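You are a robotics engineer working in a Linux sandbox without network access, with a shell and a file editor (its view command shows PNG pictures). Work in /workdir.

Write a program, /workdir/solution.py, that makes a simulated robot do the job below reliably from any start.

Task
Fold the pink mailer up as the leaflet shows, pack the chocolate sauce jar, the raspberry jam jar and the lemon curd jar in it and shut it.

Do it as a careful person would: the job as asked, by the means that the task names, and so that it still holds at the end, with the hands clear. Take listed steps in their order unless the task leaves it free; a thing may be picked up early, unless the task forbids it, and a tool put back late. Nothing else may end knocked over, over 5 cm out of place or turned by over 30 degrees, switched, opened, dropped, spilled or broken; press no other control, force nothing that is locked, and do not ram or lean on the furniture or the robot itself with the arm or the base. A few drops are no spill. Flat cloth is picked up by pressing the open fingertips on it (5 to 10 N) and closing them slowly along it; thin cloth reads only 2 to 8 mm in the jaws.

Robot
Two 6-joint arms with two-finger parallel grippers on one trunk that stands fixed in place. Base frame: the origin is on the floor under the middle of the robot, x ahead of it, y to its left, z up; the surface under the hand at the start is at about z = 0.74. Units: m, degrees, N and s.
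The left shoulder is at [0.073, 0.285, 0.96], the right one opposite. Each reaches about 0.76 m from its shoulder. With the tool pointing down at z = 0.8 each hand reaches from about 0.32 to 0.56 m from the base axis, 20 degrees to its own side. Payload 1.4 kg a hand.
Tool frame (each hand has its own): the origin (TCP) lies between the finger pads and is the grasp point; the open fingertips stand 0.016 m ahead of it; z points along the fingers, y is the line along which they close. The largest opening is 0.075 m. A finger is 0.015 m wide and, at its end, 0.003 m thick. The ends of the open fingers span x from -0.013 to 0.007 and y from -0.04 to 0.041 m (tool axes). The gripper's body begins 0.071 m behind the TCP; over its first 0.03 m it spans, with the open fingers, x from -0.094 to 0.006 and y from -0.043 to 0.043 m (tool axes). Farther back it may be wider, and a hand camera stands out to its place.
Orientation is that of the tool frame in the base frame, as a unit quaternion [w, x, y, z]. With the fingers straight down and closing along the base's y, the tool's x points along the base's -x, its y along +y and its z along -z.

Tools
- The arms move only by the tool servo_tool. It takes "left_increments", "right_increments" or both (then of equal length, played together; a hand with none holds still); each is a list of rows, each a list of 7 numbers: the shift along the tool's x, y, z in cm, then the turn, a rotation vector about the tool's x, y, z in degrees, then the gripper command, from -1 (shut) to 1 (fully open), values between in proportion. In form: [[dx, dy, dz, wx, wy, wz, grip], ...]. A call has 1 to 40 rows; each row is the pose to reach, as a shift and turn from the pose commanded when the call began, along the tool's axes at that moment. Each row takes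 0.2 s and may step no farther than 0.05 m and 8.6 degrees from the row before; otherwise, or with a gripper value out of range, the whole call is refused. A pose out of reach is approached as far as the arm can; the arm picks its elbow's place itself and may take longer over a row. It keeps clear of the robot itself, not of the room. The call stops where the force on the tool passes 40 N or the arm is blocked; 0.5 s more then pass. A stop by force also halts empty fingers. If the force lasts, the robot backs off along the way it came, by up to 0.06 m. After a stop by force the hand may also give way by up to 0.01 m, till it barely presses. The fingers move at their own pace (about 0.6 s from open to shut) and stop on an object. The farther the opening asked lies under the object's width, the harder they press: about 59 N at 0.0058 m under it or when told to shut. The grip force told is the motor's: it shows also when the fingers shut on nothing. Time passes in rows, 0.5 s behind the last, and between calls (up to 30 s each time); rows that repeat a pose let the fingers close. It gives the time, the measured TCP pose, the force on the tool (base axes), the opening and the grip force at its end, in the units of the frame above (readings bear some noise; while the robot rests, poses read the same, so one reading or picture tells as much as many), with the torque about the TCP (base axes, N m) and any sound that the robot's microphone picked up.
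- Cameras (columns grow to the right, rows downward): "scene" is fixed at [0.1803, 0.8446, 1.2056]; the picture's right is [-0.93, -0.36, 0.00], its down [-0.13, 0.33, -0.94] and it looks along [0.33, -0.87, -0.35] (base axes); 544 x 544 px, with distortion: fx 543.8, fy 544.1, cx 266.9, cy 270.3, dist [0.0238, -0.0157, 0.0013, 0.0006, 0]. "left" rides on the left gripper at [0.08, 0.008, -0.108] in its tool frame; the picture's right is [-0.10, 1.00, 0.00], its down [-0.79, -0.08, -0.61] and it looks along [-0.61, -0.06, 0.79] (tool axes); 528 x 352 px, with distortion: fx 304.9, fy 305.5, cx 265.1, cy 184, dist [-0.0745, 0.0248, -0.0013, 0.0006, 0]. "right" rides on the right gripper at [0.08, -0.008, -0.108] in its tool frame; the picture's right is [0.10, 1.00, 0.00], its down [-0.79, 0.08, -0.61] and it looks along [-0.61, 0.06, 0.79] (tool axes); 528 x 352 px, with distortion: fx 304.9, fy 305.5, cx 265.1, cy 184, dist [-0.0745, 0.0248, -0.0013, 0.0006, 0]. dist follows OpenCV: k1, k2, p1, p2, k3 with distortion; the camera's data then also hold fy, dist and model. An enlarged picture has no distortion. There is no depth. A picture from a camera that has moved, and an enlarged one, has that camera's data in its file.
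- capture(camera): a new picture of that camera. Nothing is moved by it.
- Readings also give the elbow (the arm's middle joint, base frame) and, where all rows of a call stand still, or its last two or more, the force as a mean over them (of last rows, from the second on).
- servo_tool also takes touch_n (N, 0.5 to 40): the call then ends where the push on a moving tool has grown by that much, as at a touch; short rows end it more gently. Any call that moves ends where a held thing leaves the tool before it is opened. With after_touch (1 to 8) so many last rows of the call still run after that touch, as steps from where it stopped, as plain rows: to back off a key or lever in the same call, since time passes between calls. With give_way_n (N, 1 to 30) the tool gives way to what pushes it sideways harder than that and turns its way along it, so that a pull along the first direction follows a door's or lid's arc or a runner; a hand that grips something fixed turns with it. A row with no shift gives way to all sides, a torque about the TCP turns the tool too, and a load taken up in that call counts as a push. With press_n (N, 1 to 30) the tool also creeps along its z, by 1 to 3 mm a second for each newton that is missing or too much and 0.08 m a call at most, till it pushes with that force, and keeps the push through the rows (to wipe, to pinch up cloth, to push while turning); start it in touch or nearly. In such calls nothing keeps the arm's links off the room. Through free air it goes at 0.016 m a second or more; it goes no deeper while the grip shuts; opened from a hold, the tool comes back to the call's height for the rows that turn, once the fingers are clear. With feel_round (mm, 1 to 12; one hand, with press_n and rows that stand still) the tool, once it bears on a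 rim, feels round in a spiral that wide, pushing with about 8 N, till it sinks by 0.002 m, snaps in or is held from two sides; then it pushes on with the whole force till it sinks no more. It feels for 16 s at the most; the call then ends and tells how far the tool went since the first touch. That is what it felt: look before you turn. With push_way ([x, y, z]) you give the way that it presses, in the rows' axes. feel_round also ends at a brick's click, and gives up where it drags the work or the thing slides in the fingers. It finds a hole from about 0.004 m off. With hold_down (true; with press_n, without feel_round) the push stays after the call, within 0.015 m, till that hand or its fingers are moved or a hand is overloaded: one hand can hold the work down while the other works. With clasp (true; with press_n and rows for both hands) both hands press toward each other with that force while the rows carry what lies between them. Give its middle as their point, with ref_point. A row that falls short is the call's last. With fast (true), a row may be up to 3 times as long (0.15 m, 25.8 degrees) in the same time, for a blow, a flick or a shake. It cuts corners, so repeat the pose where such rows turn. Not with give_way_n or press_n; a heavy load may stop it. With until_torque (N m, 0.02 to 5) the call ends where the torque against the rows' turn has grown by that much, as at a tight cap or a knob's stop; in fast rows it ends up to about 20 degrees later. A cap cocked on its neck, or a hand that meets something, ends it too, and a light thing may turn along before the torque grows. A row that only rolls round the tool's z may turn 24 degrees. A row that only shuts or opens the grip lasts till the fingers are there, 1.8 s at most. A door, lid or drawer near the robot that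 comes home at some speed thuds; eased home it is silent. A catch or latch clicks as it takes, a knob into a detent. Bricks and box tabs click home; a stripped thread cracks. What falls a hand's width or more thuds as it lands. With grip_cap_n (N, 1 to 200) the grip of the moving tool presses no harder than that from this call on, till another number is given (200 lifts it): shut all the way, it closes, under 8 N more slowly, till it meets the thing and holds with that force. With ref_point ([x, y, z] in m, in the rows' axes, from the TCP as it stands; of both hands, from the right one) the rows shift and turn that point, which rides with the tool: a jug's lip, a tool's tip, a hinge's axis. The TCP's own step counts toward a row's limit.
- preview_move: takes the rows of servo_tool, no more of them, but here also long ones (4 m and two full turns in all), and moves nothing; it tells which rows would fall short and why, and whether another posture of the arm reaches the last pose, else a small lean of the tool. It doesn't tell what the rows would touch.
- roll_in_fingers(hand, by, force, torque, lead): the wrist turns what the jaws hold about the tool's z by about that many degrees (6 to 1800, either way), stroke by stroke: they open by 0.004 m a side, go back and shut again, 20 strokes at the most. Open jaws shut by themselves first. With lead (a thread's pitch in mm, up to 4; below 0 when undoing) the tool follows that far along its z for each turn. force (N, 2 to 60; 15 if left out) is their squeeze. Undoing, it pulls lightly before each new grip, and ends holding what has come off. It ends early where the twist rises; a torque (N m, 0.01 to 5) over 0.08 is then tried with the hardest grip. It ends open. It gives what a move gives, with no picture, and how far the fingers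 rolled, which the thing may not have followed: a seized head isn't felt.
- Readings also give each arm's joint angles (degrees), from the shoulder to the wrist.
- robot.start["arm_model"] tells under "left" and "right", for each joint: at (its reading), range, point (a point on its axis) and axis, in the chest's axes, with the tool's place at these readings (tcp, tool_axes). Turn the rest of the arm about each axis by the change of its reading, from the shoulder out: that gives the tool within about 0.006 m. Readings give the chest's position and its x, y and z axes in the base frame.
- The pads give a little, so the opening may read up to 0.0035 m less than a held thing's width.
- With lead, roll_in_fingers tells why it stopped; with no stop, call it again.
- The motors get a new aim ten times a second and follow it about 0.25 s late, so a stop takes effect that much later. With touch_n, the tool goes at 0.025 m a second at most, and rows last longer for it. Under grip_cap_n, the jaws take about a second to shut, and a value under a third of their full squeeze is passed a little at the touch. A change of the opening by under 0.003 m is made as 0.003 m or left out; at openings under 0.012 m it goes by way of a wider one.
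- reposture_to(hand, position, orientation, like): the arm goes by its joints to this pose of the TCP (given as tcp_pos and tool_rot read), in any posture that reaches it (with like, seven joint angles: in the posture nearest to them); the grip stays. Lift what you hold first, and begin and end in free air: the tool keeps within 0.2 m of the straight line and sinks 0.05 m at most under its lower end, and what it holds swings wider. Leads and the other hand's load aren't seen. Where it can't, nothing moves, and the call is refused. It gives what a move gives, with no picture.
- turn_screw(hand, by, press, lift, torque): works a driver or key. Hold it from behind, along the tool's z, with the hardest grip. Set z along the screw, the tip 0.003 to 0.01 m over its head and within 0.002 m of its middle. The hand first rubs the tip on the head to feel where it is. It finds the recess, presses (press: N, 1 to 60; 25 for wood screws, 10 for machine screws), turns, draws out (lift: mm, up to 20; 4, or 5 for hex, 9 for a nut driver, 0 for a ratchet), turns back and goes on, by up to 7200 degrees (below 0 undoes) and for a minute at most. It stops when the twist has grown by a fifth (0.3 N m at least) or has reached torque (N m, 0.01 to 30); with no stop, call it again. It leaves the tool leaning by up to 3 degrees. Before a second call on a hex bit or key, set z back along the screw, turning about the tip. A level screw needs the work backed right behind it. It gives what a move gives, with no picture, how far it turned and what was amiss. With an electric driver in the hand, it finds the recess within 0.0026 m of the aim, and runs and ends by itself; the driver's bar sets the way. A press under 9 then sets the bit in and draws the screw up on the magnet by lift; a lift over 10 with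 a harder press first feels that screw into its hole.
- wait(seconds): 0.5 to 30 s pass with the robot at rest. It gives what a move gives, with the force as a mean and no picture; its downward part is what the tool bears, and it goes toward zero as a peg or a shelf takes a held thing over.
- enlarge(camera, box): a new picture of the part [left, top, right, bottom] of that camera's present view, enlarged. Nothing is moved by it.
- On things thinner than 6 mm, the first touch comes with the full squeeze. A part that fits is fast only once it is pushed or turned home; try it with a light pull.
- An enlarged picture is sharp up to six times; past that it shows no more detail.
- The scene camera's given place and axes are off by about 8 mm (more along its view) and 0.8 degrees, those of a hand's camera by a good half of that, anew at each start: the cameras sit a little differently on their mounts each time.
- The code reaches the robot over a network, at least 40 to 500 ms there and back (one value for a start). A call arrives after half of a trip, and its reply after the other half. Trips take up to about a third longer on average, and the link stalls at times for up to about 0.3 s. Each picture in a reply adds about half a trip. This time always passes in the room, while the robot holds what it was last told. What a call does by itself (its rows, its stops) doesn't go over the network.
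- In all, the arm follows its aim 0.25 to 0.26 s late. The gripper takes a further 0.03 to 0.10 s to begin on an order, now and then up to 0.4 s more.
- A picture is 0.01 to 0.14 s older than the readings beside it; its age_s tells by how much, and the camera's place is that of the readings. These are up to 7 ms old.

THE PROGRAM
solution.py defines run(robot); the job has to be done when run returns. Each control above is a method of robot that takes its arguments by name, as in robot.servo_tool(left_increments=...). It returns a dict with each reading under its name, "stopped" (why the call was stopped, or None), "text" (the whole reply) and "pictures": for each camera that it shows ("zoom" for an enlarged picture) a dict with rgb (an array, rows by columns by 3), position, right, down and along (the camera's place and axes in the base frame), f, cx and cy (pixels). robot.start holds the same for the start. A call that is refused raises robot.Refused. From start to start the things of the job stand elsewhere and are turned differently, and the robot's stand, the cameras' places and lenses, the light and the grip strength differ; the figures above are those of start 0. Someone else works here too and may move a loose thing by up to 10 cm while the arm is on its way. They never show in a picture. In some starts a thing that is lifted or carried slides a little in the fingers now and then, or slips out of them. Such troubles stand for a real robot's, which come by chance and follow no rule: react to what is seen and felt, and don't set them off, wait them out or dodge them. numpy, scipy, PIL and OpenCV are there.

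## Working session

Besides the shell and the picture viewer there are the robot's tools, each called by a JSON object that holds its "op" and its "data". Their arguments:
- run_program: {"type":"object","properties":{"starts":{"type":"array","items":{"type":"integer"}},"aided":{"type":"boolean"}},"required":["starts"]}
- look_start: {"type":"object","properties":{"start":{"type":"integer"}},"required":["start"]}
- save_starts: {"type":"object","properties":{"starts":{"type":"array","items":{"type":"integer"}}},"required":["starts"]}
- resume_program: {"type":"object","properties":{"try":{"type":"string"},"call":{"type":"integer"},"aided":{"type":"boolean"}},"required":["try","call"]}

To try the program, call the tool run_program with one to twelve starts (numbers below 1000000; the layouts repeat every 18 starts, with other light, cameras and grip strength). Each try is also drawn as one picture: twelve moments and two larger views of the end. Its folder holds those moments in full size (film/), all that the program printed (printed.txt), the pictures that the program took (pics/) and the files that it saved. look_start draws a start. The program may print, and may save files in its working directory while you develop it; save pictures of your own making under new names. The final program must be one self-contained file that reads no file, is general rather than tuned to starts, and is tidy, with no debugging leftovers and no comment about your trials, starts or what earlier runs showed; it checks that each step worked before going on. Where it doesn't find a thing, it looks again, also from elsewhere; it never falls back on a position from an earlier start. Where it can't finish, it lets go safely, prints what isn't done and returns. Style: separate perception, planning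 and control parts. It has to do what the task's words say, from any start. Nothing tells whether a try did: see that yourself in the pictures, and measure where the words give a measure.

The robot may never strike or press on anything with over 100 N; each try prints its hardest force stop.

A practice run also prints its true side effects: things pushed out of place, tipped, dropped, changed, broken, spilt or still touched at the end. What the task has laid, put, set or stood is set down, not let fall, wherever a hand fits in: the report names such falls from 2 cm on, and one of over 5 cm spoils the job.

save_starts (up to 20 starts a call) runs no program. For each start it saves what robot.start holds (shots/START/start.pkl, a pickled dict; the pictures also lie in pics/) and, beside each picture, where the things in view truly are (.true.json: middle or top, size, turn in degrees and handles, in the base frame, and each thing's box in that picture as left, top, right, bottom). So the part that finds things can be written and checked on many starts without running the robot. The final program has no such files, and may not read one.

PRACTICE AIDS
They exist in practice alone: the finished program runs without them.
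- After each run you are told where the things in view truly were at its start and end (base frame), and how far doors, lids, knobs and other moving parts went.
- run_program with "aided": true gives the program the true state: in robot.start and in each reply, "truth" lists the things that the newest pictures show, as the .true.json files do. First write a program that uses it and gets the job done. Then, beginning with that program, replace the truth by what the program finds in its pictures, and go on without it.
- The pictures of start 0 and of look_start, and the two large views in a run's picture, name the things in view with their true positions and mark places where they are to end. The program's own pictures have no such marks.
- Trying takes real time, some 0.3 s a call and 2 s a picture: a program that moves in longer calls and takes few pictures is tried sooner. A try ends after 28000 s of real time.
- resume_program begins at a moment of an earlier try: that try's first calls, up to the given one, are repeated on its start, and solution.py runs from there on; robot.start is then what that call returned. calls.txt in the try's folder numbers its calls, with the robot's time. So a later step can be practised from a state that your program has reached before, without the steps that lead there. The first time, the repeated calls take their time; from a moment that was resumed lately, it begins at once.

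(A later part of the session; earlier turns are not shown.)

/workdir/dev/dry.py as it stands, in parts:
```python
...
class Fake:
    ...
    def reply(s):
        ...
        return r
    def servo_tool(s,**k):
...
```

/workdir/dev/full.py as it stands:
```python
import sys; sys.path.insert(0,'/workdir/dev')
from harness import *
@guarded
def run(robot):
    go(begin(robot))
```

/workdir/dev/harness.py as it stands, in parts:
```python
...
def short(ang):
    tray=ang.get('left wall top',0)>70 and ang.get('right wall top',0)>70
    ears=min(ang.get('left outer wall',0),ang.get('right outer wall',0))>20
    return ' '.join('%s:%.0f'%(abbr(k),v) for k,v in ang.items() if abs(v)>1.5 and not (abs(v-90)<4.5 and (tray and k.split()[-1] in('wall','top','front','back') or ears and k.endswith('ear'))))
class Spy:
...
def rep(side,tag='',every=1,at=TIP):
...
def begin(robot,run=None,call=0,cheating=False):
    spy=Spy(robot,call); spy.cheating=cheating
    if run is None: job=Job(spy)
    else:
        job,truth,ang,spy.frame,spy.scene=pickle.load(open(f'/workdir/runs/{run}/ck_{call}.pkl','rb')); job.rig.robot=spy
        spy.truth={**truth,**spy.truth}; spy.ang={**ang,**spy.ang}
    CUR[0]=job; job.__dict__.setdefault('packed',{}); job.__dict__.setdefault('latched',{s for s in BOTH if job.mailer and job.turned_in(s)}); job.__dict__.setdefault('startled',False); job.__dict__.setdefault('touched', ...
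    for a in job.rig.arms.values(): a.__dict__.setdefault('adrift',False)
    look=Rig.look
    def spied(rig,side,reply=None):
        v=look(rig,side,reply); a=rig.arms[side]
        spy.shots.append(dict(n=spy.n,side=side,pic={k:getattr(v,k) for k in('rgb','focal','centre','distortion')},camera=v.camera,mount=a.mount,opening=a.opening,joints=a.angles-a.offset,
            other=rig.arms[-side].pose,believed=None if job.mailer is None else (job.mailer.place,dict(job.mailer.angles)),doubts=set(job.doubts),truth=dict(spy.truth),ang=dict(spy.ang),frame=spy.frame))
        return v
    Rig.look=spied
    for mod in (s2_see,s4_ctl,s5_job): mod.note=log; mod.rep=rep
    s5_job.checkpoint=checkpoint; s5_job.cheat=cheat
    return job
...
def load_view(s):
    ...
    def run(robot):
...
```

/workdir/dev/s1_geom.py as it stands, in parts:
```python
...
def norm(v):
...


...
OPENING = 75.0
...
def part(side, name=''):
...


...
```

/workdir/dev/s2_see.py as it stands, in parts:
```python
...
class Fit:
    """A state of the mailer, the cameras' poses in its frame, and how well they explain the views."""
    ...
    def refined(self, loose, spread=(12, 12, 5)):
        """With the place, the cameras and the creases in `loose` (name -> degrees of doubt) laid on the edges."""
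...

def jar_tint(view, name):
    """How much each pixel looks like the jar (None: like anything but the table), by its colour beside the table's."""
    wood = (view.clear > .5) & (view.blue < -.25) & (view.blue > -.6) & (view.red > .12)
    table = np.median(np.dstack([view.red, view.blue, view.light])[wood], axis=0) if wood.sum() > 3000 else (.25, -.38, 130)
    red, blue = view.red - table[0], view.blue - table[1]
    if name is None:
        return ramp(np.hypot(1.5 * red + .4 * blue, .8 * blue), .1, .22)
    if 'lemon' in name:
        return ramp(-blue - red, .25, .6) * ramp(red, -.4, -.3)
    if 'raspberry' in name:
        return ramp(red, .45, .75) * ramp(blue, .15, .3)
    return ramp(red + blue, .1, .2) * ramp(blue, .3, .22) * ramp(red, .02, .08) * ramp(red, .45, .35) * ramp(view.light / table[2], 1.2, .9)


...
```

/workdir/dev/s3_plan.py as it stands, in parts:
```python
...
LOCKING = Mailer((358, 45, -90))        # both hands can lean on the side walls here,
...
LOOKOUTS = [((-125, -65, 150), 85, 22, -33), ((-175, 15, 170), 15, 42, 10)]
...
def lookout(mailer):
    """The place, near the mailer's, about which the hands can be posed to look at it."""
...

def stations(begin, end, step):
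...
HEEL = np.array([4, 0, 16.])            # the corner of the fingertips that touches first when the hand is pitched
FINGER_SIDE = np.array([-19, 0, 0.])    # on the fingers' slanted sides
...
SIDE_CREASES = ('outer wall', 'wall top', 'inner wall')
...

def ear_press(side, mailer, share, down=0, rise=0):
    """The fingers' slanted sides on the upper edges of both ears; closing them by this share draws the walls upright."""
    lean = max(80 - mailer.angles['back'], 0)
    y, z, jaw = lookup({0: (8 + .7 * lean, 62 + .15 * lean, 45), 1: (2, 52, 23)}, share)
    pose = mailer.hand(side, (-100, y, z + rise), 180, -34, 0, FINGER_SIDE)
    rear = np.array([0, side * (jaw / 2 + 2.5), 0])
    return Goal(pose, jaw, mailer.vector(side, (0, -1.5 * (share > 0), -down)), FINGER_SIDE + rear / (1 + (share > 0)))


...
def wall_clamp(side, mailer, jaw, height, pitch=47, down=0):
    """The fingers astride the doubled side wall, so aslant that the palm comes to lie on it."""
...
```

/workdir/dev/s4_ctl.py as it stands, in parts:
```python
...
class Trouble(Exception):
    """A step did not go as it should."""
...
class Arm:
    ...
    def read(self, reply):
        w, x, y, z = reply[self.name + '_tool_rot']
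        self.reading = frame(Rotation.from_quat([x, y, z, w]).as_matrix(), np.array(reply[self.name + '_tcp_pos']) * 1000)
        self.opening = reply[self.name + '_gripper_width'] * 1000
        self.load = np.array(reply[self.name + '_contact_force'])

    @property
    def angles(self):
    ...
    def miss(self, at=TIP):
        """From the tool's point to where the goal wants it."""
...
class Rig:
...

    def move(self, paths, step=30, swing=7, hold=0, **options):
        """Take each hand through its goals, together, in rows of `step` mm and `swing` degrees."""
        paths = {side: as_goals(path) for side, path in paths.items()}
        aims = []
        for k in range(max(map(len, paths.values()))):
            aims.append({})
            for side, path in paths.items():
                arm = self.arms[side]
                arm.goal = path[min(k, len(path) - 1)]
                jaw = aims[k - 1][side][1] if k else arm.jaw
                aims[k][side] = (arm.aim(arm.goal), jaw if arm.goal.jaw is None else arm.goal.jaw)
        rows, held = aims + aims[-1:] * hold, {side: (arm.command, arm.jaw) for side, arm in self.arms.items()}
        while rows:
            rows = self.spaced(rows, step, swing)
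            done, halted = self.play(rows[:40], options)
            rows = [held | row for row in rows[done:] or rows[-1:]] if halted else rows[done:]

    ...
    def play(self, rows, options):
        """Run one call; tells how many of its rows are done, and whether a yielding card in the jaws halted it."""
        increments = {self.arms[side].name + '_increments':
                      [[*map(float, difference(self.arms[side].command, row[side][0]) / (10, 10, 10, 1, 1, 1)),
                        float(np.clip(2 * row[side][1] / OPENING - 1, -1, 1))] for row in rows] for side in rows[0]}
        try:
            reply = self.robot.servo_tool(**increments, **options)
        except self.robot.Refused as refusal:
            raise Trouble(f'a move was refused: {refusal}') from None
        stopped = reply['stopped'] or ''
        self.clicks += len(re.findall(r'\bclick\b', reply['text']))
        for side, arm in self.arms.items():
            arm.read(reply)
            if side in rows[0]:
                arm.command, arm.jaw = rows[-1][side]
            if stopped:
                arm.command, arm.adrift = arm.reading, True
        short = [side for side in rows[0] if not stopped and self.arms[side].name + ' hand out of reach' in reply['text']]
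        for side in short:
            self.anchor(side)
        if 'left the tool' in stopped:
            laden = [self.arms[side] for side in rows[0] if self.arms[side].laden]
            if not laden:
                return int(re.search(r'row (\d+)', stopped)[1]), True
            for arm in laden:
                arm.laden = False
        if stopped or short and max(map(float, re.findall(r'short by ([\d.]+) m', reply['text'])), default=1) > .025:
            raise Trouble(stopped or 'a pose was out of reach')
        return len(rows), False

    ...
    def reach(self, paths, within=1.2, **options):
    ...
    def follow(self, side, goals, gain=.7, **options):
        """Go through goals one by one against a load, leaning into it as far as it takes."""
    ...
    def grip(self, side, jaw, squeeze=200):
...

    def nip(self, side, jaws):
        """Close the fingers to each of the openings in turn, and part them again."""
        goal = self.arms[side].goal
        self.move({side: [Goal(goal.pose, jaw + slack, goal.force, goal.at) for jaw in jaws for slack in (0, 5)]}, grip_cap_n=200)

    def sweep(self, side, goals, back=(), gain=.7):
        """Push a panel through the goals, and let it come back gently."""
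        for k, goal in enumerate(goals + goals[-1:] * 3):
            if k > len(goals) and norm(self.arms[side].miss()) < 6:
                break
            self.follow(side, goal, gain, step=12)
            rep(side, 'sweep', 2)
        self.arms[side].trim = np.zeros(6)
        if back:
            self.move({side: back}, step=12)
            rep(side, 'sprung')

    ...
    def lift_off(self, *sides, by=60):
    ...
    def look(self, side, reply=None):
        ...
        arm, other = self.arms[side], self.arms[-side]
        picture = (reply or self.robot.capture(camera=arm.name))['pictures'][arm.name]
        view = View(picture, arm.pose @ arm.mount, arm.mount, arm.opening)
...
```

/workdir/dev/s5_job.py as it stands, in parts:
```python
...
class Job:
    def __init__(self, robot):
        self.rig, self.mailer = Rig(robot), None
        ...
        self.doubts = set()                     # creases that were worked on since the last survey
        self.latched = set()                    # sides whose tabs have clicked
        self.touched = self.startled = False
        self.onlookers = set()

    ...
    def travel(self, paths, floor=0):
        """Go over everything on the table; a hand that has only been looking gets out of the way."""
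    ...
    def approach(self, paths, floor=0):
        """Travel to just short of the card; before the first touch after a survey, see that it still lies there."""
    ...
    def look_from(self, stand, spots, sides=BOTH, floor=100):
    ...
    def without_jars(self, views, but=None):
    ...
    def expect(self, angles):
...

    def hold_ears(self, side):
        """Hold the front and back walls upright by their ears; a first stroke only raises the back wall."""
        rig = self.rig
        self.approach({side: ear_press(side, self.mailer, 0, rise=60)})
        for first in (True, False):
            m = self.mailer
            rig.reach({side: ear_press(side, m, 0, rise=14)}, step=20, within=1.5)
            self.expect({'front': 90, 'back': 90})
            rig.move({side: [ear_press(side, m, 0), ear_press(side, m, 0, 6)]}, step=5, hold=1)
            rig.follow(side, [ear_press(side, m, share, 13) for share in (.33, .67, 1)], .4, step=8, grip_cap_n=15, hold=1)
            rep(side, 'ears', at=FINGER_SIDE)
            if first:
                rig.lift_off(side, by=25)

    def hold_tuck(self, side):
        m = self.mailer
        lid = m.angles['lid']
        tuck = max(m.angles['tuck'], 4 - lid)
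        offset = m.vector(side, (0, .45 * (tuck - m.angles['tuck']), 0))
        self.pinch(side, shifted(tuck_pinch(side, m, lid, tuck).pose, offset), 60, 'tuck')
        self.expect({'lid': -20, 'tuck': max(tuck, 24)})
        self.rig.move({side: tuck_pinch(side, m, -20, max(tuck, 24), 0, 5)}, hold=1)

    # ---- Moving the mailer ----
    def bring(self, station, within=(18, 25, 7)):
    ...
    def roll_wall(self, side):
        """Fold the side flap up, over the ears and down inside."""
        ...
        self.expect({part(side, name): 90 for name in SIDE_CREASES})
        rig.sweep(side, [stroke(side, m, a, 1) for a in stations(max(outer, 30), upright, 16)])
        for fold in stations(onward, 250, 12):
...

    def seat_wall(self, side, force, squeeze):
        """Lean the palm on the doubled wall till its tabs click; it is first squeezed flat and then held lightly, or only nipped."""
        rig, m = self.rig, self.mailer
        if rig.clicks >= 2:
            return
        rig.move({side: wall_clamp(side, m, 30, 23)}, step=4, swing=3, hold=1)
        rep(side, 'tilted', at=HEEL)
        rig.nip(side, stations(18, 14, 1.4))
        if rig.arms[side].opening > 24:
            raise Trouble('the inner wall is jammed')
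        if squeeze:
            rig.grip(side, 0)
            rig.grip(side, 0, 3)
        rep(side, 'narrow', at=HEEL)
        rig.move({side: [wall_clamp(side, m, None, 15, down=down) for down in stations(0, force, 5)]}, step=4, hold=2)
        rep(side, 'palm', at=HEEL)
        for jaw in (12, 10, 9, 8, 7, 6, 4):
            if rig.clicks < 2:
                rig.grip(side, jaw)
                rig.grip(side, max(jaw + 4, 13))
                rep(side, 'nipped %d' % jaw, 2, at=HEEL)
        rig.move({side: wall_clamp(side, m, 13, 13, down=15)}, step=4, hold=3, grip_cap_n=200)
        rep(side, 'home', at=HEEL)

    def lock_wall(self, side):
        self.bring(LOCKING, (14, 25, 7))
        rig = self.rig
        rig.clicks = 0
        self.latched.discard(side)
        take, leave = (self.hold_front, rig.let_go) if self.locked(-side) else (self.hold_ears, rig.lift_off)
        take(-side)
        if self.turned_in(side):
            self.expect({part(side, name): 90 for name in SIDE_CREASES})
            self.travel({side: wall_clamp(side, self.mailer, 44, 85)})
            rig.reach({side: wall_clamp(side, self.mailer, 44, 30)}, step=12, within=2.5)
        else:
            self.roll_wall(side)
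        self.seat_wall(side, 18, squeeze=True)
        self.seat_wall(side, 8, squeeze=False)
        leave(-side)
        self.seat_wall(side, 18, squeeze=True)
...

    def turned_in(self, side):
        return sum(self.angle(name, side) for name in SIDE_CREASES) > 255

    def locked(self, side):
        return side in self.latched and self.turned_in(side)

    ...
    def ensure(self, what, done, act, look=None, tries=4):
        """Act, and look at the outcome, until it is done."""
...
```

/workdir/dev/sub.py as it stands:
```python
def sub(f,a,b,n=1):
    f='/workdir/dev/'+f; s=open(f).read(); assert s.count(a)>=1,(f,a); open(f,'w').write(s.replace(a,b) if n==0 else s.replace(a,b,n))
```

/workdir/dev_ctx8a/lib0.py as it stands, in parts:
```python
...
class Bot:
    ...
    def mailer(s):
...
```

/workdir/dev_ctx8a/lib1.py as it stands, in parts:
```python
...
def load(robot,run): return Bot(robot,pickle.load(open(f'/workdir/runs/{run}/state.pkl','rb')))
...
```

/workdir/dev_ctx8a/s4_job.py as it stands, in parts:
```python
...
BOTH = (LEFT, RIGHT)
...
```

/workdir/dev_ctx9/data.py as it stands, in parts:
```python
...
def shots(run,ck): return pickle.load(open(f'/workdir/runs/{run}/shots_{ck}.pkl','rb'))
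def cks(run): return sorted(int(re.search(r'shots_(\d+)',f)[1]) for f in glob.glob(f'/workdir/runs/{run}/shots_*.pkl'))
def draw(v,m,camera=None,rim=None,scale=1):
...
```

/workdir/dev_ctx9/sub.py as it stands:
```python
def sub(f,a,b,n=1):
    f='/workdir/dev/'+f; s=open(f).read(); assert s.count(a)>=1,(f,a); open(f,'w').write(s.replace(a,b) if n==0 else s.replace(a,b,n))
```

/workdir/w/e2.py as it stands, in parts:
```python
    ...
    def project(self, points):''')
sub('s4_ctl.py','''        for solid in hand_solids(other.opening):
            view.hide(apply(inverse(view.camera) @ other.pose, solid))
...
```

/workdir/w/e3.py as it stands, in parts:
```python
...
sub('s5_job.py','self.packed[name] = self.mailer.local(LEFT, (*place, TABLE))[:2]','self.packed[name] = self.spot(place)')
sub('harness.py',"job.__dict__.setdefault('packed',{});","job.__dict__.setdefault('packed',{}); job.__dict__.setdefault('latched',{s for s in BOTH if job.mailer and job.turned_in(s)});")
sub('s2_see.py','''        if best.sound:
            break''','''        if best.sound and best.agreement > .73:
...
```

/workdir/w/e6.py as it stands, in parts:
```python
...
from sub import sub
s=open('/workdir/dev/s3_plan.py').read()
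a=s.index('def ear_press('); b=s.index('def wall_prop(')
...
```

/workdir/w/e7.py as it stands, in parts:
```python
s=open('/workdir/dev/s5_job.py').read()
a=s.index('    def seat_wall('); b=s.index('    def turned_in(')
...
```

```bash
cd /workdir; cut -c1-220 runs/091*/log.txt
```

```text
   glance 0.75 0.99 1741 [ 1.8  0.7 -0.1]
506 bias 0 [-99.7   3.4  54.2] w22.8/0 [ 1. -0. 14.] true f89.4 b87.4 ears 92 92
509    jaw 27 [-98.2   3.4  55.3] w25.8/0 [ 1.  0. 15.] true f87.9 b85.8 ears 94 94
512    jaw 19 [-99.7   3.3  53. ] w19.2/0 [ 0.  1. 13.] true f91.0 b88.1 ears 92 93
515    jaw 24 [-98.3   3.   54.6] w23.2/0 [ 1. -0. 13.] true f88.7 b86.0 ears 94 94
518    jaw 16 [-100.6    3.    51.6] w15.6/0 [ 0. -1. 13.] true f91.7 b88.6 ears 92 93
521    jaw 21 [-98.9   3.4  53.7] w19.8/0 [ 0. -1. 13.] true f89.6 b86.4 ears 94 95
530 bias 0 [-100.3    2.    53.8] w22.4/0 [ 1. -0. 14.] true f89.9 b89.0 ears 90 92
533    jaw 27 [-98.3   1.8  55.6] w26.4/0 [ 2.  1. 14.] true f87.7 b86.8 ears 92 94
536    jaw 19 [-100.1    2.    52.3] w18.6/0 [ 1.  1. 13.] true f91.6 b89.8 ears 90 93
539    jaw 24 [-98.4   2.   54.3] w22.8/0 [ 1.  0. 14.] true f89.4 b87.6 ears 92 95
542    jaw 16 [-99.4   1.2  51.6] w16.0/0 [ 1.  0. 13.] true f92.4 b90.0 ears 91 94
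545    jaw 21 [-98.    1.2  53.2] w20.0/0 [ 1. -0. 13.] true f90.2 b87.9 ears 93 96
554 bias 2 [-101.2    3.3   54.1] w22.8/0 [-0.  2. 17.] true f86.5 b92.4 ears 90 90
557    jaw 27 [-100.2    3.    55.3] w25.8/0 [ 0. -0. 16.] true f84.8 b90.9 ears 91 92
560    jaw 19 [-100.6    3.4   53. ] w18.8/0 [-1. -0. 15.] true f86.3 b92.4 ears 90 92
563    jaw 24 [-99.    3.5  54.6] w22.8/0 [ 0.  0. 15.] true f84.2 b90.3 ears 92 94
566    jaw 16 [-99.6   4.1  52.4] w15.8/0 [-0.  1. 15.] true f85.3 b92.4 ears 91 94
569    jaw 21 [-97.9   4.   54.1] w19.8/0 [ 0.  0. 15.] true f83.3 b90.3 ears 93 96
578 bias -3 [-99.3   0.7  53.8] w22.4/0 [ 1.  0. 15.] true f90.0 b89.5 ears 92 94
581    jaw 27 [-97.9   0.7  55.4] w26.6/0 [ 1. -0. 15.] true f88.0 b87.4 ears 94 96
584    jaw 19 [-97.6   0.6  52.2] w18.8/0 [ 1. -1. 13.] true f92.1 b91.0 ears 94 96
587    jaw 24 [-96.3   0.5  53.9] w23.2/0 [ 1. -0. 14.] true f90.0 b88.9 ears 96 98
590    jaw 16 [-97.4  -0.4  51.4] w16.0/0 [ 1. -0. 13.] true f92.4 b88.4 ears 95 95
593    jaw 21 [-96.1  -0.4  53.3] w20.0/0 [ 1. -1. 12.] true f90.3 b86.3 ears 96 97
601 bias -6 [-98.6  -1.3  54.2] w22.6/0 [-0. -0. 14.] true f88.7 b86.4 ears 93 96
604    jaw 27 [-97.7  -1.2  55.4] w25.8/0 [ 0. -1. 14.] true f87.2 b84.8 ears 94 97
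607    jaw 19 [-98.2  -1.4  52.6] w18.4/0 [ 3. -0. 13.] true f90.7 b87.3 ears 94 96
610    jaw 24 [-96.7  -1.5  54.7] w23.6/0 [ 2.  0. 14.] true f88.0 b84.5 ears 96 98
613    jaw 16 [-98.2  -1.8  51.9] w16.0/0 [ 1. -1. 13.] true f91.5 b87.4 ears 94 97
616    jaw 21 [-97.3  -1.9  53.8] w20.0/0 [ 2. -1. 12.] true f89.2 b85.2 ears 95 98
625 bias 4 [-98.9   7.7  59.5] w22.8/0 [-1.  4. 20.] true f79.2 b92.4 ears 90 90
628    jaw 27 [-98.6   6.7  59.6] w26.8/0 [-2.  4. 19.] true f79.1 b92.4 ears 90 90
631    jaw 19 [-98.2   8.8  59.3] w20.4/0 [-0.  1. 17.] true f79.1 b92.4 ears 90 90
634    jaw 24 [-98.1   8.   59.8] w24.4/0 [-2.  2. 18.] true f79.1 b92.4 ears 90 90
637    jaw 16 [-97.9  11.6  59.4] w15.2/0 [ 1.  2. 18.] true f79.0 b92.4 ears 90 90
640    jaw 21 [-97.6  10.2  59.3] w21.2/0 [-2.  2. 18.] true f79.0 b92.4 ears 90 90
```

```bash
cd /workdir && cat > w/fb.py <<'E'
import sys,glob; sys.path.insert(0,'/workdir/dev')
from harness import *
from multiprocessing import Pool
def one(run):
    out=[]
    files=sorted(glob.glob(run+'/shots_*.pkl'),key=lambda f:int(f.split('_')[-1][:-4]))
    for f in files:
        sh=pickle.load(open(f,'rb'))
        if not any(w in sh[-1]['tag'] for w in ('locking the right','raising the right')): continue
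        s=[x for x in sh if x['side']==RIGHT][-1]
        ang={k:v for k,v in s['ang'].items() if k in NAMES}
        job=pickle.load(open(f.replace('shots','ck'),'rb'))[0]
        m=job.mailer.but({'front':ang['front']+2,'back':ang['back']-2,'lid':0,'tuck':0})
        v=load_view(s)
        r=[]
        for loose in ({'front':5,'back':5},{'front':5,'back':5,'lid':1}):
            fit=Fit(job.without_jars([v]),m).refined(loose|{'left outer wall':6,'right outer wall':3},(3,3,1.2))
            r.append('df%+.1f db%+.1f dl%+.1f ag%.2f'%(fit.mailer.angles['front']-ang['front'],fit.mailer.angles['back']-ang['back'],fit.mailer.angles['lid']-ang['lid'],fit.agreement))
        out.append('%s %s f%.0f b%.0f l%.1f '%(run[-12:],f.split('_')[-1][:-4],ang['front'],ang['back'],ang['lid'])+' | '.join(r)+' | survey df%+.1f db%+.1f'%(job.mailer.angles['front']-ang['front'],job.mailer.angles['back']-ang['back']))
    return out
for o in Pool(4).map(one,sorted(glob.glob('runs/08[69]_*'))): print('\n'.join(o))
E
OMP_NUM_THREADS=1 python3 w/fb.py
```

```text
086_start234 445 f78 b66 l-0.1 df+2.2 db-0.3 dl+0.1 ag0.84 | df+2.1 db+0.1 dl-0.6 ag0.84 | survey df+2.0 db+0.3
086_start234 560 f88 b88 l-0.2 df+0.6 db-0.3 dl+0.2 ag0.85 | df+0.5 db+0.1 dl-0.3 ag0.85 | survey df+0.6 db+0.1
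086_start238 513 f80 b55 l-0.2 df+1.8 db-0.5 dl+0.2 ag0.83 | df+1.5 db-0.0 dl-0.5 ag0.84 | survey df+2.0 db+0.3
086_start238 660 f81 b81 l-0.4 df-0.6 db-1.5 dl+0.4 ag0.52 | df-0.6 db-1.6 dl+0.4 ag0.52 | survey df+0.1 db-11.8
086_start238 754 f90 b88 l-0.7 df+0.8 db-0.7 dl+0.7 ag0.83 | df+0.8 db-0.1 dl-0.2 ag0.83 | survey df+0.9 db+0.4
086_start247 452 f78 b66 l-0.2 df+1.8 db-0.3 dl+0.2 ag0.82 | df+1.6 db+0.2 dl-0.5 ag0.83 | survey df+2.0 db+0.5
086_start247 529 f89 b91 l-0.5 df+3.2 db-0.5 dl+0.5 ag0.81 | df+3.1 db+0.0 dl-0.2 ag0.81 | survey df+0.3 db+0.3
086_start251 498 f79 b68 l0.1 df+1.8 db-0.3 dl-0.1 ag0.79 | df+1.7 db+0.0 dl-0.7 ag0.79 | survey df+2.5 db+0.0
086_start251 577 f91 b90 l-0.5 df+6.3 db-0.6 dl+0.5 ag0.69 | df+6.3 db-0.1 dl-0.3 ag0.68 | survey df+0.6 db+0.8
089_start239 502 f76 b68 l-0.1 df+2.2 db-0.5 dl+0.1 ag0.83 | df+2.0 db-0.0 dl-0.7 ag0.83 | survey df+2.1 db+0.3
089_start239 595 f69 b78 l-0.3 df+0.4 db-0.5 dl+0.3 ag0.71 | df+0.2 db+0.2 dl-0.7 ag0.72 | survey df-0.1 db+1.1
089_start239 762 f61 b81 l0.7 df+0.7 db-0.2 dl-0.7 ag0.71 | df+0.7 db-0.3 dl-0.5 ag0.72 | survey df+0.4 db-0.3
089_start239 896 f88 b88 l-0.2 df+1.4 db-0.6 dl+0.2 ag0.83 | df+1.3 db-0.4 dl-0.1 ag0.83 | survey df+1.6 db-0.1
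089_start240 472 f76 b68 l0.0 df+1.8 db-0.0 dl+0.0 ag0.84 | df+1.7 db+0.4 dl-0.8 ag0.84 | survey df+2.2 db+0.3
089_start240 547 f87 b91 l-0.6 df+2.1 db-0.7 dl+0.6 ag0.83 | df+2.1 db-0.8 dl+0.8 ag0.83 | survey df+2.1 db-0.3
089_start241 488 f80 b65 l-0.3 df+1.1 db-0.3 dl+0.3 ag0.86 | df+0.9 db+0.4 dl-0.8 ag0.87 | survey df+1.2 db+0.3
089_start241 652 f70 b72 l-0.6 df+0.5 db-0.9 dl+0.6 ag0.71 | df+0.4 db-0.4 dl-0.2 ag0.72 | survey df+0.2 db-0.6
089_start241 817 f79 b79 l-0.9 df+0.8 db-1.1 dl+0.9 ag0.71 | df+0.8 db-0.7 dl+0.3 ag0.71 | survey df+0.2 db+1.1
089_start241 943 f83 b88 l-0.5 df+6.0 db-0.8 dl+0.5 ag0.82 | df+5.9 db-0.0 dl-0.6 ag0.82 | survey df+6.1 db+0.6
089_start243 451 f76 b70 l-0.0 df+1.5 db-0.1 dl+0.0 ag0.78 | df+1.5 db+0.0 dl-0.3 ag0.79 | survey df+1.7 db+0.0
089_start243 526 f86 b91 l-0.3 df+3.1 db-0.2 dl+0.3 ag0.80 | df+3.1 db+0.3 dl-0.4 ag0.81 | survey df+3.4 db+0.6
```

```bash
cd /workdir && for r in 089_start239 086_start247 089_start240 089_start241 089_start243; do echo "## $r"; awk '/-- lifting the front wall 3/{f=1} /== CK.*lifting/{if(f){print;exit}} f' runs/$r/log.txt | grep -E "closed|rolled|pinched r|STOP" | sed -E 's/\([^)]*\)//' | cut -c1-120; done; for k in 239 240 241 243; do echo "## $k"; grep -E "^--|TROUBLE|STOP|OOR|leant|release" runs/089_start$k/log.txt | grep -v leant | sed -E 's/^#[0-9]+ +//' | cut -c1-60 | tr '\n' '|' | sed -E 's/-- //g; s/ the / /g'; echo; done
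```

```text
## 089_start239
#186 closed r [ 31 -57   7] miss [-2  4 -2] w64.4/8 F [ 0 -3 22]  
#187 rolled r [ 29 -59   7] miss [-1  3  6] w43.2/0 F [-2  0 10]  front:10
#190 closed r [ 31 -61   7] miss [-2  6 -3] w58.8/11 F [ 0 -5 22]  front:9
#191 rolled r [ 30 -58   8] miss [-1  8 -3] w57.6/14 F [-2 -2 12]  front:63
#195 closed r [ 31 -62   6] miss [-2  4 -2] w53.6/9 F [-1 -4 17]  front:28
#196 rolled r [ 30 -60  15] miss [-1  6 -6] w42.4/8 F [-2  0 13]  front:90
#197 STOP stopped in row 8 : the force on the tool passed its limit at 40 N (the readings are from after the stop); the 
## 086_start247
#136 closed r [ 29 -56   6] miss [ 0  5 -2] w67.9/9 F [ 0 -4 22]  
#137 rolled r [ 29 -57   7] miss [ 0 -1  7] w42.8/0 F [-2  0 10]  front:11
#140 STOP stopped in row 4 : the force on the tool passed its limit at 40 N (the readings are from after the stop); the 
## 089_start240
#183 closed r [ 31 -56   6] miss [-2  4 -2] w66.5/9 F [-1 -4 23]  
#184 rolled r [ 31 -57   8] miss [-2  0  5] w44.5/0 F [ 2  2 10]  front:9
#187 closed r [ 30 -62   6] miss [-1  8 -2] w61.0/9 F [ 0 -5 22]  front:9
#188 rolled r [ 29 -61   9] miss [ 0  9 -3] w57.0/10 F [ 1 -1 11]  front:64
#191 STOP stopped in row 8 : the held thing left the tool; the commanded pose is now the measured one
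#193 closed r [ 32 -66   6] miss [ -3 -18  -4] w2.5/29 F [ 0 -2 16]  front:82
#194 pinched r [ 28 -62   6] miss [0 6 1] w2.5/29 F [-1 -2  8]  front:88
## 089_start241
#175 closed r [ 32 -53   7] miss [-3  2 -2] w67.1/8 F [ 0 -3 21]  
#176 rolled r [ 31 -59   7] miss [-2  2  6] w43.9/0 F [-1 -1  9]  front:9
#179 closed r [ 33 -60   7] miss [-4  5 -3] w58.9/14 F [ 0 -5 20]  front:8
#180 rolled r [ 32 -58   9] miss [-3  7 -4] w58.1/10 F [ 0 -2 12]  front:62
#184 closed r [ 33 -62   6] miss [-4  4 -2] w53.8/11 F [ 0 -4 15]  front:27
#185 rolled r [ 33 -43   9] miss [-4 -8 -3] w49.5/9 F [-1  3 14]  front:82
#189 closed r [ 32 -61   6] miss [ -4 -23  -4] w2.9/12 F [ 1  0 15]  front:80
#190 pinched r [ 29 -60   6] miss [0 3 1] w2.9/12 F [ 1 -2  6]  front:87
## 089_start243
#162 closed r [ 30 -54   5] miss [-2  3 -1] w67.2/12 F [-1 -5 22]  
#163 rolled r [ 29 -59   6] miss [0 2 7] w45.1/0 F [ 0 -2  8]  front:8
#166 closed r [ 33 -60   5] miss [-4  5 -1] w59.5/9 F [-1 -5 22]  front:7
#167 rolled r [ 32 -58   7] miss [-3  7 -2] w58.3/10 F [-1 -2 11]  front:61
#171 closed r [ 33 -62   5] miss [ -4 -21  -3] w3.1/10 F [ 0 -1 14]  front:80
#172 pinched r [ 28 -59   5] miss [1 3 2] w3.1/10 F [ 0 -2  6]  front:86
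## 239
making room 6|making room 5|lifting front wall 3|moving mailer 6|moving mailer 5|moving mailer 4|STOP stopped in row 8 (right hand): force on tool pa|TROUBLE stopped in row 8 (right hand): force on tool|lifting front wall 2|folding front wall 3|> right hand OOR: row 3 (row 3: arm would meet robot|folding back wall 3|folding right ears 3|moving mailer 6|folding left ears 3|raising left outer wall 3|raising right outer wall 3|locking right inner wall 3|moving mailer 6|STOP stopped in row 24 (right hand): force on tool p|TROUBLE stopped in row 24 (right hand): force on too|locking right inner wall 2|moving mailer 6|TROUBLE tabs did not click|locking right inner wall 1|moving mailer 6|STOP stopped in row 3 (right hand): held thing left |STOP stopped in row 1 (right hand): held thing left |locking left inner wall 3|moving mailer 6|opening lid 3|packing raspberry jam jar 5|packing chocolate sauce jar 5|packing lemon curd jar 5|folding left wing 3|folding right wing 3|moving mailer 6|folding tuck 3|shutting lid 3|
## 240
making room 6|making room 5|lifting front wall 3|moving mailer 6|moving mailer 5|moving mailer 4|STOP stopped in row 8 (right hand): held thing left |folding front wall 3|> right hand OOR: row 2 (row 2: arm would meet robot|folding back wall 3|folding right ears 3|moving mailer 6|folding left ears 3|raising left outer wall 3|raising right outer wall 3|locking right inner wall 3|moving mailer 6|locking left inner wall 3|STOP stopped in row 1 (left hand): force on tool pas|TROUBLE stopped in row 1 (left hand): force on tool |locking left inner wall 2|TROUBLE tabs did not click|locking left inner wall 1|TROUBLE tabs did not click|locking left inner wall 0|TROUBLE tabs did not click|
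## 241
making room 6|TROUBLE raspberry jam jar seems to have been moved|making room 5|making room 4|making room 3|lifting front wall 3|moving mailer 6|folding front wall 3|> right hand OOR: row 3 (row 3: arm would meet robot|folding front wall 2|folding back wall 3|folding right ears 3|moving mailer 6|folding left ears 3|raising left outer wall 3|raising right outer wall 3|locking right inner wall 3|moving mailer 6|TROUBLE tabs did not click|locking right inner wall 2|moving mailer 6|TROUBLE tabs did not click|locking right inner wall 1|moving mailer 6|STOP stopped in row 1 (right hand): held thing left |locking left inner wall 3|opening lid 3|packing raspberry jam jar 5|packing chocolate sauce jar 5|packing lemon curd jar 5|folding left wing 3|folding right wing 3|moving mailer 6|folding tuck 3|shutting lid 3|TROUBLE mailer seems to have been moved|shutting lid 2|
## 243
making room 6|making room 5|making room 4|lifting front wall 3|moving mailer 6|folding front wall 3|> right hand OOR: row 3 (row 3: arm would meet robot|folding back wall 3|folding right ears 3|moving mailer 6|folding left ears 3|raising left outer wall 3|raising right outer wall 3|locking right inner wall 3|moving mailer 6|locking left inner wall 3|opening lid 3|packing raspberry jam jar 5|packing lemon curd jar 5|packing chocolate sauce jar 5|folding left wing 3|folding right wing 3|moving mailer 6|folding tuck 3|shutting lid 3|
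```

```bash
cd /workdir && python3 - <<'E'
import sys; sys.path.insert(0,'dev')
from sub import sub
sub('s3_plan.py','def ear_press(side, mailer, share, down=0, rise=0):','def ear_press(side, mailer, share, aside=0, down=0, rise=0):')
sub('s3_plan.py',"{0: (8 + .7 * lean, 62 + .15 * lean, 45), 1: (2, 52, 23)}","{0: (6 + aside + .7 * lean, 62 + .15 * lean, 45), 1: (aside / 2, 52, 23)}")
s=open('dev/s5_job.py').read()
a=s.index("    def hold_ears(self"); b=s.index("    def hold_tuck(self")
new='''    def hold_ears(self, side):
        """Hold the front and back walls by their ears, in new strokes until both are seen to stand upright.

        A wall that leans out puts its ear in the way of the side wall's top; a back wall that leans in, the lid's wing.
        """
        rig, aside = self.rig, 0
        self.approach({side: ear_press(side, self.mailer, 0, rise=60)})
        for _ in range(7):
            m = self.mailer
            rig.reach({side: ear_press(side, m, 0, aside, rise=14)}, step=20, within=1.5)
            self.expect({'front': 89, 'back': 89, 'lid': 0, part(side, 'outer wall'): 31})
            rig.move({side: [ear_press(side, m, 0, aside), ear_press(side, m, 0, aside, 6)]}, step=5, hold=1)
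            rig.follow(side, [ear_press(side, m, share, aside, 13) for share in (.33, .67, 1)], .4, step=8, grip_cap_n=15, hold=1)
            views = self.without_jars(self.look_from(lookout(m), LOOKOUTS[1:], [-side]))
            front, back = wall_angles(views, self.mailer)
            rep(side, 'ears %+.1f: f%.1f b%.1f' % (aside, front, back), at=FINGER_SIDE)
            if -2.5 < front - back < 4 and back > 86:
                return rig.grip(side, np.clip(23 + 2.5 * (back - 89.3), 17, 27.5), 15)
            aside += np.clip((front - back - 1) / 3, -3, 1.5)
            rig.lift_off(side, by=25)
        raise Trouble('the walls would not stand upright')

'''
s=s[:a]+new+s[b:]
a=s.index("    def seat_wall(self"); b=s.index("    def turned_in(self")
new='''    def seat_wall(self, side, force, squeeze):
        """Lean the palm on the doubled wall till its tabs click; it is first squeezed flat and then held lightly, or only nipped."""
        rig, arm, m = self.rig, self.rig.arms[side], self.mailer
        if self.clicked(side):
            return
        rig.move({side: wall_clamp(side, m, 30, 23)}, step=4, swing=3, hold=1)
        rep(side, 'tilted', at=HEEL)
        rig.nip(side, stations(18, 14, 1.4))
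        if arm.opening > 24:
            raise Trouble('the inner wall is jammed')
        if squeeze:
            rig.grip(side, 0)
            if arm.opening < 6:
                raise Trouble('the doubled wall is not in the fingers')
            rig.slacken(side, 12)
        rep(side, 'narrow', at=HEEL)
        rig.move({side: [wall_clamp(side, m, None, 15, down=down) for down in stations(0, force, 5)]}, step=4, hold=2)
        rep(side, 'palm', at=HEEL)
        for jaw in (12, 10, 9, 8, 7, 6, 4):
            if not self.clicked(side):
                rig.grip(side, jaw)
                rig.grip(side, max(jaw + 4, 13))
                rep(side, 'nipped %d' % jaw, 2, at=HEEL)
        rig.move({side: [wall_clamp(side, m, 13, 14, down=down) for down in (15, 15, 19, 23)]}, step=4, hold=3, grip_cap_n=200)
        rep(side, 'home', at=HEEL)

    def lock_wall(self, side):
        self.bring(LOCKING, (14, 25, 7))
        rig = self.rig
        self.heard[side] = rig.clicks
        take, leave = (self.hold_front, rig.let_go) if self.locked(-side) else (self.hold_ears, rig.lift_off)
        take(-side)
        if self.turned_in(side):
            self.expect({part(side, name): 90 for name in SIDE_CREASES})
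            self.travel({side: wall_clamp(side, self.mailer, 44, 85)})
            rig.reach({side: wall_clamp(side, self.mailer, 44, 30)}, step=12, within=2.5)
        else:
            self.roll_wall(side)
        self.seat_wall(side, 18, squeeze=True)
        self.seat_wall(side, 8, squeeze=False)
        leave(-side)
        self.seat_wall(side, 18, squeeze=True)
        self.seat_wall(side, 6, squeeze=False)
        if not self.clicked(side):
            raise Trouble('the tabs did not click')
        rig.grip(side, OPENING)
        rig.lift_off(side, by=75)

    def clicked(self, side):
        return self.rig.clicks >= self.heard.get(side, np.inf) + 2

'''
s=s[:a]+new+s[b:]
open('dev/s5_job.py','w').write(s)
sub('s5_job.py',"return side in self.latched and self.turned_in(side)","return self.clicked(side) and self.turned_in(side)")
sub('s5_job.py',"        self.latched = set()                    # sides whose tabs have clicked\n","        self.heard = {}                         # side -> count of clicks before its inner wall was last turned in\n")
sub('s5_job.py',"rig.sweep(side, [stroke(side, m, a, 1) for a in stations(max(outer, 30), upright, 16)])","rig.sweep(side, [stroke(side, m, a, 1) for a in stations(max(outer, 30), upright, 16)], limit=17)")
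sub('s4_ctl.py',"def sweep(self, side, goals, back=(), gain=.7):\n        \"\"\"Push a panel through the goals, and let it come back gently.\"\"\"","def sweep(self, side, goals, back=(), gain=.7, limit=np.inf):\n        \"\"\"Push a panel through the goals, never trailing by more than the limit, and let it come back gently.\"\"\"")
sub('s4_ctl.py',"            rep(side, 'sweep', 2)\n","            rep(side, 'sweep', 2)\n            if norm(self.arms[side].miss()) > limit:\n                raise Trouble('the card is blocked')\n")
sub('s4_ctl.py',"        self.load = np.array(reply[self.name + '_contact_force'])\n","        self.load, self.squeeze = np.array(reply[self.name + '_contact_force']), reply[self.name + '_grasp_force']\n")
sub('s4_ctl.py',"    def nip(self","""    def slacken(self, side, jaw):
        \"\"\"Let the shut fingers barely press; if they will not, part them to the opening.\"\"\"
        for squeeze in (3, 4, 3):
            self.grip(side, 0, squeeze)
            if self.arms[side].squeeze < 20:
                return
        self.grip(side, jaw)

    def nip(self""")
sub('s4_ctl.py',"        self.clicks += len(re.findall(r'\\bclick\\b', reply['text']))\n","")
sub('s4_ctl.py',"reply = self.robot.servo_tool(**increments, **options)","reply = self.listen(self.robot.servo_tool(**increments, **options))")
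sub('s4_ctl.py',"    def move(self, paths,","""    def listen(self, reply):
        self.clicks += len(re.findall(r'\\bclick\\b', reply['text']))
        return reply

    def move(self, paths,""")
sub('s4_ctl.py',"(reply or self.robot.capture(camera=arm.name))","(reply or self.listen(self.robot.capture(camera=arm.name)))")
sub('s2_see.py',"def jar_tint(view, name):",'''def wall_angles(views, mailer):
    """How the front and back walls stand, nearly upright, in views from the side."""
    loose = {'front': 5, 'back': 5} | {part(side, 'outer wall'): 5 for side in BOTH}
    angles = Fit(views, mailer).refined(loose, (3, 3, 1.2)).mailer.angles
    return angles['front'] - 1.5, angles['back'] + .6       # the card's thickness shifts the edges that are seen


def jar_tint(view, name):''')
sub('harness.py',"job.__dict__.setdefault('latched',{s for s in BOTH if job.mailer and job.turned_in(s)})","job.__dict__.setdefault('heard',{s:-2 for s in BOTH if job.mailer and job.turned_in(s)})")
E
grep -n "ear_press" dev/*.py | cut -c1-140; grep -n "OOR" -B3 -A4 runs/089_start243/log.txt | cut -c1-170; sed -n '/def fold_front/,/def break_back/p' dev/s5_job.py; sed -n '/def flip_front/,/def fold_front/p' dev/s5_job.py | tail -8
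```

```text
dev/s3_plan.py:172:def ear_press(side, mailer, share, aside=0, down=0, rise=0):
dev/s5_job.py:196:        self.approach({side: ear_press(side, self.mailer, 0, rise=60)})
dev/s5_job.py:199:            rig.reach({side: ear_press(side, m, 0, aside, rise=14)}, step=20, within=1.5)
dev/s5_job.py:201:            rig.move({side: [ear_press(side, m, 0, aside), ear_press(side, m, 0, aside, 6)]}, step=5, hold=1)
dev/s5_job.py:202:            rig.follow(side, [ear_press(side, m, share, aside, 13) for share in (.33, .67, 1)], .4, step=8, grip_cap_n=15,
67--- folding the front wall 3
68-   glance 0.84 0.97 944 [ 0.6  1.3 -0.1]
69-#189 pinched front wall r [ 32 -62  38] miss [-3 -6 -6] w2.6/56 F [0 0 1] (356 -41 -118) front:66
70:#190  > right hand OOR: row 3 (row 3: the arm would meet the robot's body; short by 0.008 m and 3.0 degrees)
71-#192 overbent r [ 38 -21  31] miss [-10 -12  -6] w2.6/56 F [0 2 9] (360 -36 -117) front:132
72-#193 overbent r [ 37 -15  26] miss [ -8 -13  -8] w2.9/56 F [-2 -1 12] (361 -37 -116) lfe:-9 front:142 rfe:-9
73-   survey 0.89 0.98
74-== CK 205 folding the front wall t=394.8 (353 -35 -117) front:76
    def fold_front(self, side=RIGHT):
        rig, m = self.rig, self.mailer
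        self.pinch_front(side, 25, 18)
        self.expect({'front': sprung(145)} | {part(s, 'front ear'): -6 for s in BOTH})
        rig.move({side: [front_pinch(side, m, 25, angle, down=6) for angle in stations(m.angles['front'], 120, 15)]}, swing=6)
        for angle in (135, 150):
            rig.move({side: front_pinch(side, m, 25, angle, down=7)}, swing=5, hold=1)
            rep(side, 'overbent')
        rig.move({side: [front_pinch(side, m, 25, angle, down=down) for angle, down in ((130, 5), (105, 3), (88, 1))]}, swing=6)
        rig.let_go(side)

    def break_back(self, side=RIGHT, x=-55):
        else:
            raise Trouble('the front wall would not lift')
        rig.move({side: front_pinch(side, m, 25, 90, 5, down=8)}, grip_cap_n=60, hold=2)
        rep(side, 'pinched')
        rig.move({side: [front_pinch(side, m, 25, angle, 5, down=down) for angle, down in ((112, 7), (90, 5), (62, 0))]}, swing=5)
        rig.let_go(side, 24)

    def fold_front(self, side=RIGHT):
```

```bash
cd /workdir && cat > solution.py <<'E'
import sys; sys.path.insert(0,'/workdir/dev')
from harness import *
@guarded
def run(robot):
    job=begin(robot,'075_start231',491)
    for side in (RIGHT,):
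        job.ensure('locking', lambda: job.locked(side), lambda: job.lock_wall(side),tries=2)
E
```

```text
(no output)
```

{"op": "resume_program", "data": {"try": "075_start231", "call": 491, "aided": true}}

```text
start 231: the program ran to its end; ended at 898 s after 64 calls; force stops 0; side effects: none; picture: runs/092_start231/film.png
truly, at the start (base frame, m): pink mailer middle [0.298, -0.132, 0.741], turned -78.0 degrees; chocolate sauce jar middle [0.478, -0.273, 0.759], turned -43.0 degrees; pink mailer inside top [0.302, -0.131, 0.743], turned -78.0 degrees; raspberry jam jar middle [0.485, 0.124, 0.759], turned -174.0 degrees; lemon curd jar middle [0.496, -0.522, 0.759], turned 85.0 degrees; pink mailer left outer wall middle [0.269, 0.0, 0.741], turned to -0.0 degrees (shut 90.0, open 0.0); pink mailer left wall top middle [0.261, 0.034, 0.741], turned to 0.0 degrees (shut 90.0, open 0.0); pink mailer right inner wall middle [0.342, -0.331, 0.741], turned to 0.0 degrees (shut 90.0, open 0.0); pink mailer left back ear middle [0.356, 0.009, 0.741], turned to 0.0 degrees (shut 90.0, open 0.0); pink mailer left inner wall middle [0.254, 0.067, 0.741], turned to 0.0 degrees (shut 90.0, open 0.0); pink mailer right wall top middle [0.334, -0.298, 0.741], turned to 0.0 degrees (shut 90.0, open 0.0); pink mailer front wall middle [0.212, -0.151, 0.741], turned to 0.0 degrees (shut 90.0, open 0.0); pink mailer back wall middle [0.384, -0.113, 0.741], turned to -0.0 degrees (shut 90.0, open 0.0); pink mailer right outer wall middle [0.327, -0.264, 0.741], turned to -0.0 degrees (shut 90.0, open 0.0); pink mailer right front ear middle [0.24, -0.273, 0.741], turned to -0.0 degrees (shut 90.0, open 0.0); pink mailer left lid wing middle [0.444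, 0.018, 0.741], turned to 0.0 degrees (shut 90.0, open 0.0)
truly, at the end (base frame, m): pink mailer middle [0.355, 0.043, 0.742], turned -85.0 degrees; chocolate sauce jar middle [0.454, -0.332, 0.759], turned 19.0 degrees; pink mailer inside top [0.359, 0.043, 0.743], turned -85.0 degrees; raspberry jam jar middle [0.443, 0.385, 0.759], turned -174.0 degrees; lemon curd jar middle [0.496, -0.522, 0.759], turned 85.0 degrees; pink mailer left lid wing middle [0.405, 0.163, 0.86], turned to 0.7 degrees (shut 90.0, open 0.0); pink mailer right lid wing middle [0.425, -0.067, 0.86], turned to 0.1 degrees (shut 90.0, open 0.0); pink mailer left inner wall middle [0.339, 0.231, 0.795], turned to -1.5 degrees (shut 90.0, open 0.0); pink mailer right wall top middle [0.363, -0.057, 0.804], turned to 94.9 degrees (shut 90.0, open 0.0); pink mailer left wall top middle [0.341, 0.201, 0.778], turned to -1.5 degrees (shut 90.0, open 0.0); pink mailer right outer wall middle [0.364, -0.06, 0.773], turned to 89.6 degrees (shut 90.0, open 0.0); pink mailer right inner wall middle [0.363, -0.054, 0.773], turned to 85.4 degrees (shut 90.0, open 0.0); pink mailer right back ear middle [0.396, -0.054, 0.773], turned to 89.5 degrees (shut 90.0, open 0.0); pink mailer right front ear middle [0.333, -0.06, 0.771], turned to 89.5 degrees (shut 90.0, open 0.0); pink mailer left back ear middle [0.379, 0.144, 0.773], turned to 92.2 degrees (shut 90.0, open 0.0); pink mailer left outer wall middle [0.344, 0.172, 0.759], turned to 33.1 degrees (shut 90.0, open 0.0)
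truly, parts that move: pink mailer left outer wall turns from 90 (shut) to 0 (open) degrees: -0 at the start, -0 to 43.1 on the way, 33.1 at the end; pink mailer left wall top turns from 90 (shut) to 0 (open) degrees: 0 at the start, -1.6 to 1.2 on the way, -1.5 at the end; pink mailer right inner wall turns from 90 (shut) to 0 (open) degrees: 0 at the start, 0 to 111.8 on the way, 85.4 at the end; pink mailer left back ear turns from 90 (shut) to 0 (open) degrees: 0 at the start, 0 to 97.3 on the way, 92.2 at the end; pink mailer left inner wall turns from 90 (shut) to 0 (open) degrees: 0 at the start, -1.6 to 1.2 on the way, -1.5 at the end; pink mailer right wall top turns from 90 (shut) to 0 (open) degrees: 0 at the start, 0 to 98.4 on the way, 94.9 at the end; pink mailer front wall turns from 90 (shut) to 0 (open) degrees: 0 at the start, 0 to 91.7 on the way, 91.2 at the end; pink mailer back wall turns from 90 (shut) to 0 (open) degrees: -0 at the start, -0 to 89.2 on the way, 87.9 at the end
```

```bash
cd /workdir; cut -c1-170 runs/092*/log.txt; cp dev/full.py solution.py
```

```text
-- locking 1
   glance 0.73 0.99 1737 [ 1.5  1.1 -0. ]
#503 ears +0.0: f91.7 b85.8 l [-99   4  54] miss [-1 -4 -2] w22.6/0 F [ 0  1 13] (361 45 -91) low:31 front:92 back:86 row:44
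#513 ears +1.5: f89.1 b87.7 l [-100    4   54] miss [ 0 -3 -2] w22.8/0 F [ 0  2 14] (360 46 -91) low:31 front:89 back:88 row:44
#519 sweep r [-174    5   92] miss [ 0 -1 -1] w0.0/41 F [ 0  0 -1] (359 46 -91) low:31 lbe:95 front:91 back:89 row:53
#521 sweep r [-126    2  110] miss [1 1 3] w2.0/0 F [-1  0  0] (359 46 -91) low:31 riw:2 lbe:95 rwt:2 front:91 back:89 row:79
#523 sweep r [-96   3 109] miss [ 3  1 -1] w19.8/0 F [-1  1  1] (359 46 -91) low:31 riw:12 lbe:95 rwt:13 front:91 back:89 row:90
#525 roll 130 r [-72   3 109] miss [-2  0 -2] w32.8/0 F [-1 -1  1] (359 46 -91) low:31 riw:14 lbe:96 rwt:28 front:91 back:89 row:90
#527 roll 154 r [-55   3  95] miss [-5  0 -3] w55.8/0 F [1 1 2] (359 46 -91) low:31 riw:13 lbe:96 rwt:52 front:91 back:89 row:90
#529 roll 178 r [-56   5  69] miss [ 4 -2  2] w68.0/0 F [-1  1  1] (359 46 -91) low:31 riw:11 lbe:96 rwt:88 front:91 back:89 row:82
#531 roll 202 r [-59   5  57] miss [ 3 -2 -4] w64.8/0 F [-1  0  3] (359 46 -91) low:31 riw:38 lbe:96 rwt:78 front:91 back:89 row:82
#533 roll 226 r [-56   5  33] miss [-2 -2 -2] w49.8/0 F [2 0 2] (359 46 -91) low:31 riw:38 lbe:96 rwt:95 front:91 back:89 row:88
#535 roll 250 r [-73   4  16] miss [-3 -2 -2] w29.8/1 F [1 1 2] (359 46 -91) low:31 riw:60 lbe:96 rwt:98 front:91 back:89 row:90
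#537 tilted r [-89  34  23] miss [-9  5  0] w29.8/0 F [ 1 -1  1] (360 46 -90) low:31 riw:57 lbe:97 rwt:98 front:91 back:89 row:89
#540 narrow r [-96  41  26] miss [-2 -2 -3] w9.2/8 F [0 0 0] (363 49 -89) low:32 riw:112 lbe:95 rwt:68 front:91 back:88 row:90 lfe:98
#541  > heard: click, click
#541 palm r [-93  44  17] miss [-5 -5 -2] w9.6/5 F [ 1  0 16] (363 49 -89) low:32 riw:100 lbe:95 rwt:80 front:91 back:88 row:90 lfe:98
#542 home r [-93  41  14] miss [-5 -2  0] w12.4/0 F [ 1  1 21] (363 49 -89) low:32 riw:90 rwt:90 front:91 back:88 row:90 lfe:98
   survey 0.79 0.98
== CK 555 locking t=897.1 (358 39 -86) low:33 riw:85 rwt:95 front:91 back:88 row:90
   error [-0.1 -1.3 -0.6] rfe+5 rbe+4
```

```bash
cd /workdir && python3 - <<'E'
import sys; sys.path.insert(0,'dev')
from sub import sub
sub('s5_job.py',"for down in (15, 15, 19, 23)]}, step=4, hold=3, grip_cap_n=200)","for down in (15, 15, 19, 23, 23, 23, 23, 12)]}, step=4, grip_cap_n=200)")
E
cp dev/full.py solution.py
```

```text
(no output)
```

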